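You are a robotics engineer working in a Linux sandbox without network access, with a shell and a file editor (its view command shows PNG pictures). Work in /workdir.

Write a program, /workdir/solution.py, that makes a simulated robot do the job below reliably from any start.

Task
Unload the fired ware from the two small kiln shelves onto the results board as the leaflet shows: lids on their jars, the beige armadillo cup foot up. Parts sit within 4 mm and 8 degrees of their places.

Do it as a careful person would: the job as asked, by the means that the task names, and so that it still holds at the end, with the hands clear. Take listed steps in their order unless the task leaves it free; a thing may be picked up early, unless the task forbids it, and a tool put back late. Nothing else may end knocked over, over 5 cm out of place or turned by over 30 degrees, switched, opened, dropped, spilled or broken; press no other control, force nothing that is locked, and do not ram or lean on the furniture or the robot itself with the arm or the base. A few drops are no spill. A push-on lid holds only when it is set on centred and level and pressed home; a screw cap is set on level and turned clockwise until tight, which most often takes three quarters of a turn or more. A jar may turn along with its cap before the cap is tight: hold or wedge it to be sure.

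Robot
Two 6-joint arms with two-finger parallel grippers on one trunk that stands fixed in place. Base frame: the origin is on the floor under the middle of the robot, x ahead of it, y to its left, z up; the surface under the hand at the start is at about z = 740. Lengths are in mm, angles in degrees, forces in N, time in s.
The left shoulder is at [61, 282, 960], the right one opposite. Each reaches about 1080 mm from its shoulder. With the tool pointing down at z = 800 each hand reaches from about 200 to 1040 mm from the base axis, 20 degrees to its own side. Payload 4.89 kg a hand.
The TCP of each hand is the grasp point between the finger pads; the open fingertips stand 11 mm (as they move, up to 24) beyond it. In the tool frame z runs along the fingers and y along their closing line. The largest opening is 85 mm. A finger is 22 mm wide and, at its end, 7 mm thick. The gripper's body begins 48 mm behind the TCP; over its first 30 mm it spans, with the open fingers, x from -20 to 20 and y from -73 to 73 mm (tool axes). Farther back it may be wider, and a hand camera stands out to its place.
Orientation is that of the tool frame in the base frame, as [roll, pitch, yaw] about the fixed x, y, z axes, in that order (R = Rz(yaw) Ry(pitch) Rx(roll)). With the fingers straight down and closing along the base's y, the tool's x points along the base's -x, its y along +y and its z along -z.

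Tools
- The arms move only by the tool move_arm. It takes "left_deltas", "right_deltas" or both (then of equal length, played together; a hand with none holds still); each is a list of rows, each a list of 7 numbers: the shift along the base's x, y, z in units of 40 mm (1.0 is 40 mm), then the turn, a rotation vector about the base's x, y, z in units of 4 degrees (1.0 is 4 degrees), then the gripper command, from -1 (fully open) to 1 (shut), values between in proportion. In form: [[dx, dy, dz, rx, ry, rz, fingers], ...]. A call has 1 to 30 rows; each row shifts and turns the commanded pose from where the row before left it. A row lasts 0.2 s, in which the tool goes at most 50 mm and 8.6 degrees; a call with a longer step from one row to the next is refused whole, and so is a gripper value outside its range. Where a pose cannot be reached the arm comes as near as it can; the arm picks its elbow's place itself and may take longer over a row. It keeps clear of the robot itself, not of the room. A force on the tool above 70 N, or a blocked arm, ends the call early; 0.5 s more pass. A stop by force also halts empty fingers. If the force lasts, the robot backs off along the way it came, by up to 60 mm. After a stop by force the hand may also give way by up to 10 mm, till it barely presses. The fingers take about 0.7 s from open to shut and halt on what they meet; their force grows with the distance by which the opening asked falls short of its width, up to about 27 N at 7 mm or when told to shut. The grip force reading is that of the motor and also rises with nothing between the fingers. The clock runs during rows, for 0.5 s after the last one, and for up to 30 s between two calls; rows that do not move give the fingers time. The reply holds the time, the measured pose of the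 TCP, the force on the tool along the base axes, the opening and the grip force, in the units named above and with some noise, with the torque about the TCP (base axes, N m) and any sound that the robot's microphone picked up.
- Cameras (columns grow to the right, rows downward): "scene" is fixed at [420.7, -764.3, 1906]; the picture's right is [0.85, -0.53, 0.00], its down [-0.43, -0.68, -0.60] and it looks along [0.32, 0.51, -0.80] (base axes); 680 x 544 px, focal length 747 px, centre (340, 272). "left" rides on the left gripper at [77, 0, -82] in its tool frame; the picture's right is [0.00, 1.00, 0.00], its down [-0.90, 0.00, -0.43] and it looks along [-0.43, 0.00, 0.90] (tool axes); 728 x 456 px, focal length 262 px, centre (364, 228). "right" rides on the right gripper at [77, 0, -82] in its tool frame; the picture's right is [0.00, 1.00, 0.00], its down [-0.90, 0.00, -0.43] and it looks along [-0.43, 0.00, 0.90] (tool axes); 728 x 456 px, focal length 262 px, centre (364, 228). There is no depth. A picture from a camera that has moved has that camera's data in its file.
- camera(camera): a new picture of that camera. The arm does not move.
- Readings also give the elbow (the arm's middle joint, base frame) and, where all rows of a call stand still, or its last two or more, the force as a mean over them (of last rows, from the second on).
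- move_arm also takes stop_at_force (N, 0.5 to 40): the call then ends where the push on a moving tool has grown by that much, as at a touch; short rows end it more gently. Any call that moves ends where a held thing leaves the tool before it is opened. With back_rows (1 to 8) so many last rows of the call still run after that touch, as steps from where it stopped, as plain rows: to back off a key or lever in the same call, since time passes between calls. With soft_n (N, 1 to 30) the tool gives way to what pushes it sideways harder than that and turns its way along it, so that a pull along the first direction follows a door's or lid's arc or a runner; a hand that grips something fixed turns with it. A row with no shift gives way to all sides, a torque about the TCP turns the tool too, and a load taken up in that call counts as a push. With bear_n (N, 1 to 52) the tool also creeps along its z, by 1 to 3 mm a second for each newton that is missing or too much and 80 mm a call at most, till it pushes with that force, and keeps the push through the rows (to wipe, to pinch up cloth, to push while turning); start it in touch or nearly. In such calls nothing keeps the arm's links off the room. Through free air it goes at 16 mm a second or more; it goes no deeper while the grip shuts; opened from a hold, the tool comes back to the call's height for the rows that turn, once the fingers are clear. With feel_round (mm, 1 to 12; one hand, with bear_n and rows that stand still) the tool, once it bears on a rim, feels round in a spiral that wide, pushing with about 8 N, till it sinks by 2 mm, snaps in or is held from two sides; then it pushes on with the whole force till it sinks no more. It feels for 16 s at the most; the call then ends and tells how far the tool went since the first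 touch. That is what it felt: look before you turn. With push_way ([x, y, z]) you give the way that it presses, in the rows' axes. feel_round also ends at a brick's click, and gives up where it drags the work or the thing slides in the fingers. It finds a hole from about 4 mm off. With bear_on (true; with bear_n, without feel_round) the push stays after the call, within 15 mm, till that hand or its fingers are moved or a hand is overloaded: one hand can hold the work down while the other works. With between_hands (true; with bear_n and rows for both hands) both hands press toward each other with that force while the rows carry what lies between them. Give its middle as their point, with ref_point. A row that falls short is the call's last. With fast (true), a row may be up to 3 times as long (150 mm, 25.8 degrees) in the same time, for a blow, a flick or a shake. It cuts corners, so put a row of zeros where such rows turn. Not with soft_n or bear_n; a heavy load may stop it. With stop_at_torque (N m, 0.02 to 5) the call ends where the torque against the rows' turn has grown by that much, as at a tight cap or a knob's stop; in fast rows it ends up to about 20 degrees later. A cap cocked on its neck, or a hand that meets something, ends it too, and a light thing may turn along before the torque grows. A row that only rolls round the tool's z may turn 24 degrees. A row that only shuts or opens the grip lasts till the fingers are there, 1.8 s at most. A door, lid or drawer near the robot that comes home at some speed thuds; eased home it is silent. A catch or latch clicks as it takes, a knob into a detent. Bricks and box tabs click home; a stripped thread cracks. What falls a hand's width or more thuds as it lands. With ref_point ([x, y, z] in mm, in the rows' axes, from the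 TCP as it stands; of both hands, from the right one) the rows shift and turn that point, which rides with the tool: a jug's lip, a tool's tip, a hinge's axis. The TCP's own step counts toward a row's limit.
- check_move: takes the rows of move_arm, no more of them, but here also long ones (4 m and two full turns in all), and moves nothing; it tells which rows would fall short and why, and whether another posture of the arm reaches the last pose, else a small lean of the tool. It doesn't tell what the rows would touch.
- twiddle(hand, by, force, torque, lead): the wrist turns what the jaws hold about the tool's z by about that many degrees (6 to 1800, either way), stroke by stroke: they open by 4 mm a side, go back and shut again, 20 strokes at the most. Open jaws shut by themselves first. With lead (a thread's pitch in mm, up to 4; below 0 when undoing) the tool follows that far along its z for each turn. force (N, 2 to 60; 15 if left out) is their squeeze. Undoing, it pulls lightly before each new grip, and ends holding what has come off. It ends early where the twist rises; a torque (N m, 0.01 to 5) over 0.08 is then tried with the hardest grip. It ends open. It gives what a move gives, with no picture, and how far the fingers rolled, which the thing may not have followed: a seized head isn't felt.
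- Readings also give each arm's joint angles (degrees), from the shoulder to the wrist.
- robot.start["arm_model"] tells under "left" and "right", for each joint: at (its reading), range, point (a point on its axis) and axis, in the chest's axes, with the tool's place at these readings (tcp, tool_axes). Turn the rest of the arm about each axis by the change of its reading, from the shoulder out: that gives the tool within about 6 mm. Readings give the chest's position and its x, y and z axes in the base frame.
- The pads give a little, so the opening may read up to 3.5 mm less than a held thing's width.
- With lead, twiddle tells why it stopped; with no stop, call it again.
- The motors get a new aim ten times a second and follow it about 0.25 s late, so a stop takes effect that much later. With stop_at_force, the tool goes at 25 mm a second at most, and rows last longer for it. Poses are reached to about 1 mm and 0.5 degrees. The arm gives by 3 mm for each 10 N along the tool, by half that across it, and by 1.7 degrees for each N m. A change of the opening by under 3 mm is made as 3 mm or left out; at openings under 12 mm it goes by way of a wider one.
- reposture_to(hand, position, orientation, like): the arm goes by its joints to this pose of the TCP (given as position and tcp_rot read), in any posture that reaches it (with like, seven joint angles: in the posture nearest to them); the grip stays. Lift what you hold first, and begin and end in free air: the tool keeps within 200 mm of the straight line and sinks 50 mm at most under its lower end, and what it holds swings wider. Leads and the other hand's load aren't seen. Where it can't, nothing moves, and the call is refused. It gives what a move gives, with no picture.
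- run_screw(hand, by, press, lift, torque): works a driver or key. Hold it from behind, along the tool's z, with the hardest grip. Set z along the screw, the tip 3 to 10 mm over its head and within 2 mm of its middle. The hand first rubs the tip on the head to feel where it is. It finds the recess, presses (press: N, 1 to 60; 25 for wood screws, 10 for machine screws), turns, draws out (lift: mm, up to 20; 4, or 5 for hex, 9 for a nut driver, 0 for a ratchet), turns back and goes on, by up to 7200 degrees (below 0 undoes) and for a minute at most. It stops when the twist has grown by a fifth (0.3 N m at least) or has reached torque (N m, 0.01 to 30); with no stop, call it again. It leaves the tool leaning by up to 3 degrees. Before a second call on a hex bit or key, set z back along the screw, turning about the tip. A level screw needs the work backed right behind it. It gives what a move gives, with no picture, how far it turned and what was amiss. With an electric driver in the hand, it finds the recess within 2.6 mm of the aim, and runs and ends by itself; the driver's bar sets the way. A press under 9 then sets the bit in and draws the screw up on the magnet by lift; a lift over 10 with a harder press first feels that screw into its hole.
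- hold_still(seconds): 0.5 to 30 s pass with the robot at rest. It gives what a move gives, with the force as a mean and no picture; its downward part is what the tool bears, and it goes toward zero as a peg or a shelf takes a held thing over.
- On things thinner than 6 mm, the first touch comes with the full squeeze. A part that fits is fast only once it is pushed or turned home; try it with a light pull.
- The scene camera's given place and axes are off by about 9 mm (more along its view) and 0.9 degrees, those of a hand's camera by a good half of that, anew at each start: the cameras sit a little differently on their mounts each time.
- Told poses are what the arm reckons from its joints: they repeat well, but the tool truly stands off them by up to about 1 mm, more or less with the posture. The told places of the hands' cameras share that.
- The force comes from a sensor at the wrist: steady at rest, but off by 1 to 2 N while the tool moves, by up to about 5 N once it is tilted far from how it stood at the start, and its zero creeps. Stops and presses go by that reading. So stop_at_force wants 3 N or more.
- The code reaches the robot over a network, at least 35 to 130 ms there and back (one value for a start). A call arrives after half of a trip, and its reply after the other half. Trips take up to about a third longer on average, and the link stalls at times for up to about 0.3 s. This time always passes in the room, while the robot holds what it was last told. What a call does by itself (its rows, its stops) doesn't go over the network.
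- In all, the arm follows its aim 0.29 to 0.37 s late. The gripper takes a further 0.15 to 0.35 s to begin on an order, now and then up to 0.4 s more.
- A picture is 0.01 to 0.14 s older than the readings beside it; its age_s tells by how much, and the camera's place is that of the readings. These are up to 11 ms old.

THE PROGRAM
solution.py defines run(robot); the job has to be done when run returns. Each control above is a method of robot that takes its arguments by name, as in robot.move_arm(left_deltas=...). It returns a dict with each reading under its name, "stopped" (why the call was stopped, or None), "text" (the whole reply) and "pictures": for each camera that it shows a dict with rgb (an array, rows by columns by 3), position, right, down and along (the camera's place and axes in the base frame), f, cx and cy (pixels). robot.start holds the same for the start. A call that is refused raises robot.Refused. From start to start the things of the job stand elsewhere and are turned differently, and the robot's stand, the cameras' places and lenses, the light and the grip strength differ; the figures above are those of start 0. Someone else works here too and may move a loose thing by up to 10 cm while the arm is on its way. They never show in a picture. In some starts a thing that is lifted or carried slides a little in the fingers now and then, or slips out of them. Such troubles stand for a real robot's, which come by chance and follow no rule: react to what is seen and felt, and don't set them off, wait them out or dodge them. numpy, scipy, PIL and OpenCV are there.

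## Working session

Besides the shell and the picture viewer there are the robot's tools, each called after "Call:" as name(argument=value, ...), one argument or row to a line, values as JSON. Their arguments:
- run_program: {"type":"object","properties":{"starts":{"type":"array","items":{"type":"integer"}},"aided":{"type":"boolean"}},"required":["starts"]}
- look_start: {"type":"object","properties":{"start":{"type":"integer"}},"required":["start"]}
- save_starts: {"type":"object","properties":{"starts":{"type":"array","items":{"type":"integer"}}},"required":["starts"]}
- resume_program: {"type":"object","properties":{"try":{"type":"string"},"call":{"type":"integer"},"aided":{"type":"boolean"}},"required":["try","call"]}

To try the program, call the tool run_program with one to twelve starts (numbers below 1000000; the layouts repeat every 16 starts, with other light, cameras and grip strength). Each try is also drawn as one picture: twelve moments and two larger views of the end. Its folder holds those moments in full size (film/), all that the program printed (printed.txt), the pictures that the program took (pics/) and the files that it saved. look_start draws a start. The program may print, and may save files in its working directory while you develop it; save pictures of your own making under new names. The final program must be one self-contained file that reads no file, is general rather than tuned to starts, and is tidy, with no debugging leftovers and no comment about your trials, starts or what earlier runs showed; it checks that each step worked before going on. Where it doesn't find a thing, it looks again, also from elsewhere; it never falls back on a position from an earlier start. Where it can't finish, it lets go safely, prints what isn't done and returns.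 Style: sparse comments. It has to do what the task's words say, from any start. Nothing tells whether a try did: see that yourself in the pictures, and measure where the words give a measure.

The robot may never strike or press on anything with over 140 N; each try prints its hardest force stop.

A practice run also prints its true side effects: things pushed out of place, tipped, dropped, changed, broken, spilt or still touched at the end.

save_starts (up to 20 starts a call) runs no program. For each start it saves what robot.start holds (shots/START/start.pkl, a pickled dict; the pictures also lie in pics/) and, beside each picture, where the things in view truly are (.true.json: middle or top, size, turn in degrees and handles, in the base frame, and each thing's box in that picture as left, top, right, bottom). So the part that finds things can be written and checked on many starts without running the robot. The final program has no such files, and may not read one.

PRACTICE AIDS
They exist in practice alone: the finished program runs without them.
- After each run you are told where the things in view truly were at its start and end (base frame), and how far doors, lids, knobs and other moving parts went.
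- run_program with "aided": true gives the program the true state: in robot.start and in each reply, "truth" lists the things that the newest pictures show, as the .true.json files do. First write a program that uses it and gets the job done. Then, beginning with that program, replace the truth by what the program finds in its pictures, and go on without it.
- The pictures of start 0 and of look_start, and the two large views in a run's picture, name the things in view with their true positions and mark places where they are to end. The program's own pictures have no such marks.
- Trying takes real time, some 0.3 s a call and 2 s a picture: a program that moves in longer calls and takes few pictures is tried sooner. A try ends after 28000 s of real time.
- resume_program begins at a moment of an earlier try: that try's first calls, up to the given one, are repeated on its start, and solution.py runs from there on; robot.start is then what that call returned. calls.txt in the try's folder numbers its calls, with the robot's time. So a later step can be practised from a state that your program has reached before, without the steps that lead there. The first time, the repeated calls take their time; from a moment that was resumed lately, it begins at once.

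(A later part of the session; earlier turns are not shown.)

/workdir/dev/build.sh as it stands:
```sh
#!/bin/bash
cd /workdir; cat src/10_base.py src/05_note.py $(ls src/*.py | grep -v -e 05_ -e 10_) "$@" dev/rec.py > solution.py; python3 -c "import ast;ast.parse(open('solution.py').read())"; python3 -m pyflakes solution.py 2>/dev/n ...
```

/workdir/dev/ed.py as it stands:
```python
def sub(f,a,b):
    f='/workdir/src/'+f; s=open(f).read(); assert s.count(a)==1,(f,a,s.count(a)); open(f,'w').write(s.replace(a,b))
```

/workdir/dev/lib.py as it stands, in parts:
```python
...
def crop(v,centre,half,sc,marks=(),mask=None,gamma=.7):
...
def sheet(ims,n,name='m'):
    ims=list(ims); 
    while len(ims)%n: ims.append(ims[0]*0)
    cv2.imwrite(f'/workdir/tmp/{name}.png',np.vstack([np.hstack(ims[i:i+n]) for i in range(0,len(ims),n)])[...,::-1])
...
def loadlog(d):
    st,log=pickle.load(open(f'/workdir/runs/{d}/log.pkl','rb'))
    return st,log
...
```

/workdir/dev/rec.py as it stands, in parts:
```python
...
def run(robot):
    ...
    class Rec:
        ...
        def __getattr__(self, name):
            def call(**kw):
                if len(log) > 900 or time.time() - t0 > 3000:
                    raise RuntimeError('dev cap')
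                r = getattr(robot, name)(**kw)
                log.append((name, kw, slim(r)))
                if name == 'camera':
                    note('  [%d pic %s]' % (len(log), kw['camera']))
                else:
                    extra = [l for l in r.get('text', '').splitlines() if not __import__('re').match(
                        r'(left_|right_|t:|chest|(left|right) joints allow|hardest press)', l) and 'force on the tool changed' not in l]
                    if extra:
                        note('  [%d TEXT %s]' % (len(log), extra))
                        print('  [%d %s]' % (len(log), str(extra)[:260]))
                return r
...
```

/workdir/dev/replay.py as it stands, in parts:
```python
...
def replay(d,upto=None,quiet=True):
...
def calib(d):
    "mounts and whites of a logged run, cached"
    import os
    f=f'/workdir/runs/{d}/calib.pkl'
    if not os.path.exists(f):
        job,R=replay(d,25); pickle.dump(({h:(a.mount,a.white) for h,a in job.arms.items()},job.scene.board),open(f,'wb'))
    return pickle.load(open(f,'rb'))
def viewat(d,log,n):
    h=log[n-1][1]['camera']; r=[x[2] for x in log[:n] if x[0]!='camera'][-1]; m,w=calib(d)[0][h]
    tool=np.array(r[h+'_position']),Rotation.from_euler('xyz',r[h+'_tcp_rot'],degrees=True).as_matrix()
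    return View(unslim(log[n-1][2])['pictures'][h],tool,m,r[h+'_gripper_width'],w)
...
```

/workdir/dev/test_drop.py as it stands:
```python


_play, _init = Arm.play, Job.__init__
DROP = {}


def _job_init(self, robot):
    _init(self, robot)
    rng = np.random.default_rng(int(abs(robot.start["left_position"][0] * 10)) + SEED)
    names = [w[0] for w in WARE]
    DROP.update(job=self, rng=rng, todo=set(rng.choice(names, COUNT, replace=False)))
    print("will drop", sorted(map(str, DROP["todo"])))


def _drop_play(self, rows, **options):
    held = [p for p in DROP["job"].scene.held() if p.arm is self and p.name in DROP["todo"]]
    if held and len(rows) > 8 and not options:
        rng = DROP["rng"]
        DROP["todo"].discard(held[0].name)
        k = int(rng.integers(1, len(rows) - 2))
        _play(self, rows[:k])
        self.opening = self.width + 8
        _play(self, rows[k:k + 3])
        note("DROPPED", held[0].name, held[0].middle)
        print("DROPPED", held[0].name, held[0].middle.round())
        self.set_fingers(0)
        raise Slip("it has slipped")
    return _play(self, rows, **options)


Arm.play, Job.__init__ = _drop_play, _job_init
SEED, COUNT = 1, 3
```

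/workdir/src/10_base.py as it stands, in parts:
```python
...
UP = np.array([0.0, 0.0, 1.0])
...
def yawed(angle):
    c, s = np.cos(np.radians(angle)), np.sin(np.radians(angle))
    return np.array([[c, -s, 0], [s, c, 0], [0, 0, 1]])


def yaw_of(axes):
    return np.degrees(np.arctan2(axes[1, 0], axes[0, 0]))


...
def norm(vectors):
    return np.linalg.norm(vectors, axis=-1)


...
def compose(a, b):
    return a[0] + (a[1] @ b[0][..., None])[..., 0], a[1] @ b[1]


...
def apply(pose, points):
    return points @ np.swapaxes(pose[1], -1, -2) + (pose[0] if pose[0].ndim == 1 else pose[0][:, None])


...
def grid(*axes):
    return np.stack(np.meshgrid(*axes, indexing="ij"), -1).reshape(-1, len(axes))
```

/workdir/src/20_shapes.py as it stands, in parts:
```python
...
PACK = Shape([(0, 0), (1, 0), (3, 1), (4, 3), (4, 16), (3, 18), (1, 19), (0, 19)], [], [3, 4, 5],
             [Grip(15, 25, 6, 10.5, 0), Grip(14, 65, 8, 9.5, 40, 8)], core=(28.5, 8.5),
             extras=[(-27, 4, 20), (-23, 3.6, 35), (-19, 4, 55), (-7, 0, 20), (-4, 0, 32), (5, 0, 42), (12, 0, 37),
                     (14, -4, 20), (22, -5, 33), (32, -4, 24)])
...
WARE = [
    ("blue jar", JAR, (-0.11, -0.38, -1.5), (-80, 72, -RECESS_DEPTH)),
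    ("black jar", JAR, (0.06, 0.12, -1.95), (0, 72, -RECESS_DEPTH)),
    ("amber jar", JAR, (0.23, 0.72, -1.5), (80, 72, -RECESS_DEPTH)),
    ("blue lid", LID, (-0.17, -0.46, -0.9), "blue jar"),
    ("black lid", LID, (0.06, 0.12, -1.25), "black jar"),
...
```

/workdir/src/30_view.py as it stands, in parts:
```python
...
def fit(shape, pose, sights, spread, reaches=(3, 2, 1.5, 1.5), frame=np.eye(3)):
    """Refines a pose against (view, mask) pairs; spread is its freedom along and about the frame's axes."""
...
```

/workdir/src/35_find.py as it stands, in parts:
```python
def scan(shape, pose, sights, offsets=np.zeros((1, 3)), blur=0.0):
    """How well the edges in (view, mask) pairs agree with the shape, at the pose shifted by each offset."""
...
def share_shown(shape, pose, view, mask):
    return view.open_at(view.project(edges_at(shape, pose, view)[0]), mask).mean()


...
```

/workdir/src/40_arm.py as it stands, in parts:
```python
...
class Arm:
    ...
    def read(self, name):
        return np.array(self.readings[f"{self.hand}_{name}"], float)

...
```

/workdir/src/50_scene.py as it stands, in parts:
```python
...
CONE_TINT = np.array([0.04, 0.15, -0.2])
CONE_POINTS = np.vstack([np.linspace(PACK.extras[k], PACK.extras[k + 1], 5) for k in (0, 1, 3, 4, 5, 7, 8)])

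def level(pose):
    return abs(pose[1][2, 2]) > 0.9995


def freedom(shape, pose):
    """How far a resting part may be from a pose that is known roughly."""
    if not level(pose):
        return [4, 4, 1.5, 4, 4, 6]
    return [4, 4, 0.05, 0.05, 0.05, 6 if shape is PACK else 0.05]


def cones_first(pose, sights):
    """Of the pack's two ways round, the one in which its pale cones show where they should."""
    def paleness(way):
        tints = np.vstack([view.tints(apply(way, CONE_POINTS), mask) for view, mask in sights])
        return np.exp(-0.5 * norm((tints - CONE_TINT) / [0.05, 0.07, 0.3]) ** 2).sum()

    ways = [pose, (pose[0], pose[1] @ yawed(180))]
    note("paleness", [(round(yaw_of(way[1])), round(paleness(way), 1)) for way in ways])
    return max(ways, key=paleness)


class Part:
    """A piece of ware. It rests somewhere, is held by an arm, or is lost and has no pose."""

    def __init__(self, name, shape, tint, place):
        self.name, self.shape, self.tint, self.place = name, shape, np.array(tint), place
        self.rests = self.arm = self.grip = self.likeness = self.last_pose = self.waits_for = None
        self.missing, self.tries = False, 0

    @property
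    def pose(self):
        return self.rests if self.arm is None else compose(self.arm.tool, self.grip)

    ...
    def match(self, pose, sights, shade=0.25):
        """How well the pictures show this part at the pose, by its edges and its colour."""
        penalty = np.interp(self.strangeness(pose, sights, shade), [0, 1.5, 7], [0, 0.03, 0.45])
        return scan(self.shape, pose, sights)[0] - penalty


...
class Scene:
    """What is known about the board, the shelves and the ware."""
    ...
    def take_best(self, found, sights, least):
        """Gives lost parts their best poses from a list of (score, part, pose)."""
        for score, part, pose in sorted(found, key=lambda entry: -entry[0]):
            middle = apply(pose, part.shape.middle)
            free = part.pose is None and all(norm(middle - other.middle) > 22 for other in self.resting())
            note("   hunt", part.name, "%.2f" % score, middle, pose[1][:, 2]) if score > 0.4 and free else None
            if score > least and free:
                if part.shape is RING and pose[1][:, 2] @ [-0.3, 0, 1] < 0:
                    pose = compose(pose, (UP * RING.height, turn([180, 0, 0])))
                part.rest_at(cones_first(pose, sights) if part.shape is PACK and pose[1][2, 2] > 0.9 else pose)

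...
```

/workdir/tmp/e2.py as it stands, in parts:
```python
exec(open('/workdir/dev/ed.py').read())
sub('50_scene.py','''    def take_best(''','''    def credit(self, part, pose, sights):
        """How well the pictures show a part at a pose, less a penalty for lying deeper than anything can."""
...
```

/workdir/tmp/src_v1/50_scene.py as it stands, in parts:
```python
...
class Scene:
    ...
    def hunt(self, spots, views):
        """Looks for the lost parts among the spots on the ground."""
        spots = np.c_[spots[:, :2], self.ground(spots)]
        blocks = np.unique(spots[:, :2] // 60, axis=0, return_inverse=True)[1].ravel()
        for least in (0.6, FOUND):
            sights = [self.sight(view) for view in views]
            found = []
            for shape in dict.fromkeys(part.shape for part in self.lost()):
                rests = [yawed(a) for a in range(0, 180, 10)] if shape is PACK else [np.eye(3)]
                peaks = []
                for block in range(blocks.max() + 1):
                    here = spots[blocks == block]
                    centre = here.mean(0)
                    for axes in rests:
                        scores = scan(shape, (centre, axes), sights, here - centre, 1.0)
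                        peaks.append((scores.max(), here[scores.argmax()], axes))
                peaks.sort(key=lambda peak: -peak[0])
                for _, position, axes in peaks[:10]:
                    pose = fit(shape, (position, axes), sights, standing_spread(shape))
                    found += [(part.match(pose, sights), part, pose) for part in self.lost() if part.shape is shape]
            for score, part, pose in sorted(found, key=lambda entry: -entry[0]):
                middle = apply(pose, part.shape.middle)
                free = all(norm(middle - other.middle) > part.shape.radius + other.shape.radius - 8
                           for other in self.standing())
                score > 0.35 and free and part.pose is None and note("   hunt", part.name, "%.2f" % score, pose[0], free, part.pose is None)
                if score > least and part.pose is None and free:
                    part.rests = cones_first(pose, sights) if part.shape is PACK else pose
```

```bash
cd /workdir && export OMP_NUM_THREADS=1; grep -h paleness runs/01[45]_*/notes.txt | sed 's/np.float[0-9]*//g' | head -24 | cut -c10- | tr '\n' ' '; cat > tmp/c9.py <<'EOF'
exec(open('/workdir/dev/replay.py').read())
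def note(*a): pass
import os,re
def pale(way,sights):
    tints = np.vstack([view.tints(apply(way, CONE_POINTS), mask) for view, mask in sights])
    return np.exp(-0.5 * norm((tints - CONE_TINT) / [0.05, 0.07, 0.3]) ** 2).mean()
ims=[]
for d in sorted(os.listdir('runs')):
    if d[:3]!='014': continue
    st,log=loadlog(d); board=calib(d)[1]; g=compose(board,(np.array(WARE[-1][3],float),np.eye(3)))
    pics=[k+1 for k in range(len(log)) if log[k][0]=='camera']; part=Scene().parts['cone pack']
    out=[]
    for n in pics[-3:]+[k for k in pics[1:6]]:
        v=viewat(d,log,n); S=[(v,v.free)]
        if share_shown(PACK,g,v,v.free)<.8: continue
        q=fit(PACK,g,S,freedom(PACK,g))
        out.append('%s %.2f/%.2f/%.2f'%('in' if n>100 else 'empty',part.match(q,S,.5),pale(q,S),pale((q[0],q[1]@yawed(180)),S)))
        if d[-2:]=='16': ims.append(crop(v,q[0]+UP*15,60,2,[(apply(q,CONE_POINTS),(0,255,0))]))
    print(d,out)
sheet(ims,4)
EOF
python3 tmp/c9.py
```

```text
[(95, (33.9)), (-85, (60.4))] [(109, (29.4)), (-71, (48.9))] [(98, (29.7)), (-82, (55.5))] [(95, (32.8)), (-85, (55.3))] [(100, (31.3)), (-80, (57.8))] [(79, (34.5)), (-101, (55.1))] [(90, (31.8)), (-90, (53.2))] [(106, (31.1)), (-74, (54.8))] [(96, (27.4)), (-84, (51.7))] [(100, (26.7)), (-80, (41.6))] [(73, (34.3)), (-107, (46.3))] [(102, (32.0)), (-78, (61.6))] [(84, (32.3)), (-96, (49.5))] [(95, (37.5)), (-85, (56.1))] [(89, (53.9)), (-91, (77.0))] [(92, (37.3)), (-88, (58.3))] [(79, (34.5)), (-101, (51.8))] [(77, (36.2)), (-103, (51.4))] [(93, (28.5)), (-87, (47.0))] [(90, (38.0)), (-90, (56.0))] [(78, (27.4)), (-102, (42.6))] 014_start10 ['in 0.72/0.41/0.24', 'in 0.44/0.03/0.04', 'in 0.64/0.07/0.02', 'empty 0.64/0.00/0.00', 'empty 0.45/0.00/0.00']
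014_start14 ['in 0.72/0.38/0.18', 'in 0.57/0.03/0.01', 'empty 0.64/0.00/0.00', 'empty 0.55/0.00/0.00']
014_start15 ['in 0.69/0.45/0.27', 'in 0.51/0.01/0.05', 'in 0.55/0.08/0.02', 'empty 0.60/0.00/0.00', 'empty 0.51/0.00/0.00']
014_start16 ['in 0.67/0.54/0.38', 'in 0.48/0.03/0.06', 'in 0.53/0.07/0.02', 'empty 0.58/0.00/0.00', 'empty 0.54/0.00/0.00']
014_start17 ['in 0.75/0.53/0.31', 'in 0.56/0.08/0.06', 'empty 0.57/0.00/0.00', 'empty 0.50/0.00/0.01']
014_start20 ['in 0.71/0.39/0.27', 'in 0.48/0.31/0.10', 'empty 0.74/0.00/0.00', 'empty 0.39/0.00/0.01']
014_start23 ['in 0.70/0.66/0.49', 'in 0.49/0.36/0.16', 'in 0.59/0.21/0.02', 'empty 0.60/0.00/0.00', 'empty 0.54/0.01/0.01']
014_start9 ['in 0.72/0.54/0.36', 'in 0.52/0.07/0.11', 'in 0.64/0.10/0.05', 'empty 0.59/0.00/0.00', 'empty 0.58/0.00/0.00']
```

View /workdir/tmp/m.png

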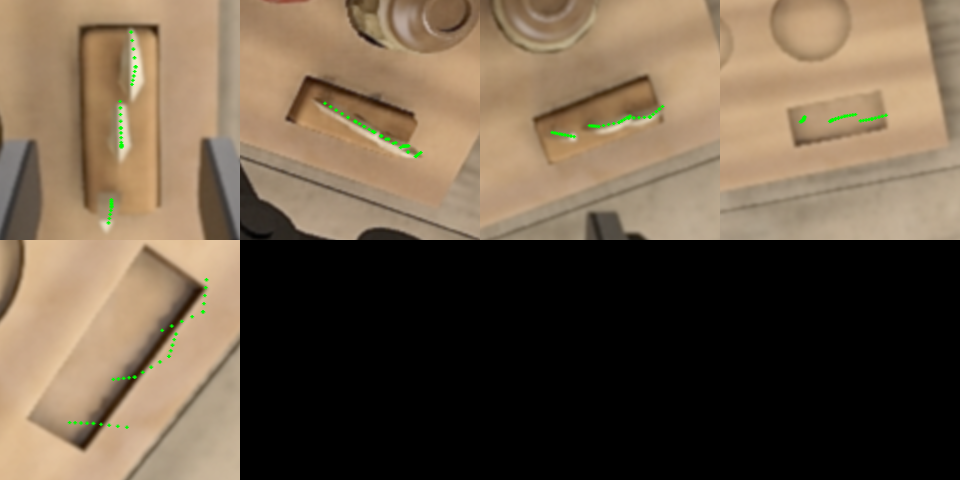

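```bash
cd /workdir && export OMP_NUM_THREADS=1; cat > tmp/c9.py <<'EOF'
exec(open('/workdir/dev/replay.py').read())
def note(*a): pass
import os,re
BOX=grid(np.arange(-30,31,1.5),np.arange(-7.5,8,1.5),[24])
def pale(way,sights):
    tints = np.vstack([view.tints(apply(way, BOX), mask) for view, mask in sights])
    return np.exp(-0.5 * norm((tints - CONE_TINT) / [0.05, 0.07, 0.3]) ** 2).mean()
for d in sorted(os.listdir('runs')):
    if d[:3] not in('014','015') or d in('015_start11','015_start4','015_start0','015_start3','015_start7'): continue
    st,log=loadlog(d); board=calib(d)[1]; g=compose(board,(np.array(WARE[-1][3],float),np.eye(3)))
    pics=[k+1 for k in range(len(log)) if log[k][0]=='camera']; part=Scene().parts['cone pack']
    a,b=[],[]
    for n in pics[-3:]+[k for k in pics[1:11]]:
        v=viewat(d,log,n); S=[(v,v.free)]
        if share_shown(PACK,g,v,v.free)<.8: continue
        q=fit(PACK,g,S,freedom(PACK,g))
        (a if n>100 else b).append(round(float(pale(q,S)),3))
    print(d,a,max(b))
EOF
python3 tmp/c9.py
```

```text
014_start10 [0.058, 0.045, 0.036] 0.001
014_start14 [0.063, 0.016] 0.001
014_start15 [0.066, 0.058, 0.031] 0.001
014_start16 [0.07, 0.073, 0.032] 0.002
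014_start17 [0.069, 0.053] 0.003
014_start20 [0.065, 0.065] 0.002
014_start23 [0.078, 0.141, 0.05] 0.005
014_start9 [0.061, 0.077, 0.048] 0.002
015_start1 [0.052, 0.018] 0.002
015_start12 [0.067, 0.055, 0.04] 0.001
015_start13 [0.057, 0.011] 0.001
015_start2 [0.061, 0.059, 0.02] 0.002
015_start5 [0.061, 0.069, 0.03] 0.001
015_start6 [0.082, 0.075, 0.048] 0.003
015_start8 [0.066, 0.052, 0.05] 0.003
```

```bash
cd /workdir && cat > tmp/e3.py <<'EOF'
exec(open('/workdir/dev/ed.py').read())
def cut(f,a,b,new):
    p='/workdir/src/'+f; s=open(p).read(); i=s.index(a); j=s.index(b,i) if b else len(s); open(p,'w').write(s[:i]+new+s[j:])
cut('50_scene.py','def cones_first(','class Part:','''def paleness(points, sights):
    """The share of the points at which the pictures have the colour of the cones."""
    tints = np.vstack([view.tints(points, mask) for view, mask in sights])
    return np.exp(-0.5 * norm((tints - CONE_TINT) / [0.05, 0.07, 0.3]) ** 2).sum() / max(len(tints), 1)


def cones_first(pose, sights):
    """Of the pack's two ways round, the one in which its cones show where they should."""
    ways = [pose, (pose[0], pose[1] @ yawed(180))]
    note("paleness", [(round(yaw_of(way[1])), round(float(paleness(apply(way, CONE_POINTS), sights)), 2)) for way in ways])
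    return max(ways, key=lambda way: paleness(apply(way, CONE_POINTS), sights))


''')
sub('50_scene.py','''

def level(pose):''','''CONE_LAYER = grid(np.arange(-30, 31, 1.5), np.arange(-7.5, 8, 1.5), [24])


def level(pose):''')
sub('50_scene.py','''        return scan(self.shape, pose, sights)[0] - penalty''','''        if self.shape is PACK:  # without the cones, its empty slot looks much like it
            penalty += np.interp(paleness(apply(pose, CONE_LAYER), sights), [0.004, 0.015], [0.3, 0])
        return scan(self.shape, pose, sights)[0] - penalty''')
sub('50_scene.py','part.shape is PACK and pose[1][2, 2] > 0.9 else pose','part.shape is PACK else pose')
EOF
python3 tmp/e3.py; sed -n 1,14p src/50_scene.py
python3 - <<'EOF'
p='/workdir/dev/test_drop.py'; s=open(p).read()
s=s.replace('''set(rng.choice(names, COUNT, replace=False)))''','''set(rng.choice(names, COUNT, replace=False, p=WEIGHT / WEIGHT.sum())))''').replace('SEED, COUNT = 1, 3','SEED, COUNT = 2, 4\nWEIGHT = np.array([1, 1, 1, 1, 2, 1, 2, 2, 1, 1, 1, 2, .5, .5, .5, 2, 4])')
s=s.replace('''    print("will drop", sorted(map(str, DROP["todo"])))\n''','')
open(p,'w').write(s)
p='/workdir/dev/rec.py'; s=open(p).read()
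s=s.replace("print('  [%d %s]' % (len(log), str(extra)[:260]))","print('  [%d %s]' % (len(log), str(extra)[:160])) if extra != ['heard: thud'] else None")
open(p,'w').write(s)
EOF
dev/build.sh dev/test_drop.py
```

```text
FOUND = 0.45
CONE_TINT = np.array([0.04, 0.15, -0.2])
CONE_POINTS = np.vstack([np.linspace(PACK.extras[k], PACK.extras[k + 1], 5) for k in (0, 1, 3, 4, 5, 7, 8)])
CONE_LAYER = grid(np.arange(-30, 31, 1.5), np.arange(-7.5, 8, 1.5), [24])


def level(pose):
    return abs(pose[1][2, 2]) > 0.9995


def freedom(shape, pose):
    """How far a resting part may be from a pose that is known roughly."""
1734 solution.py
```

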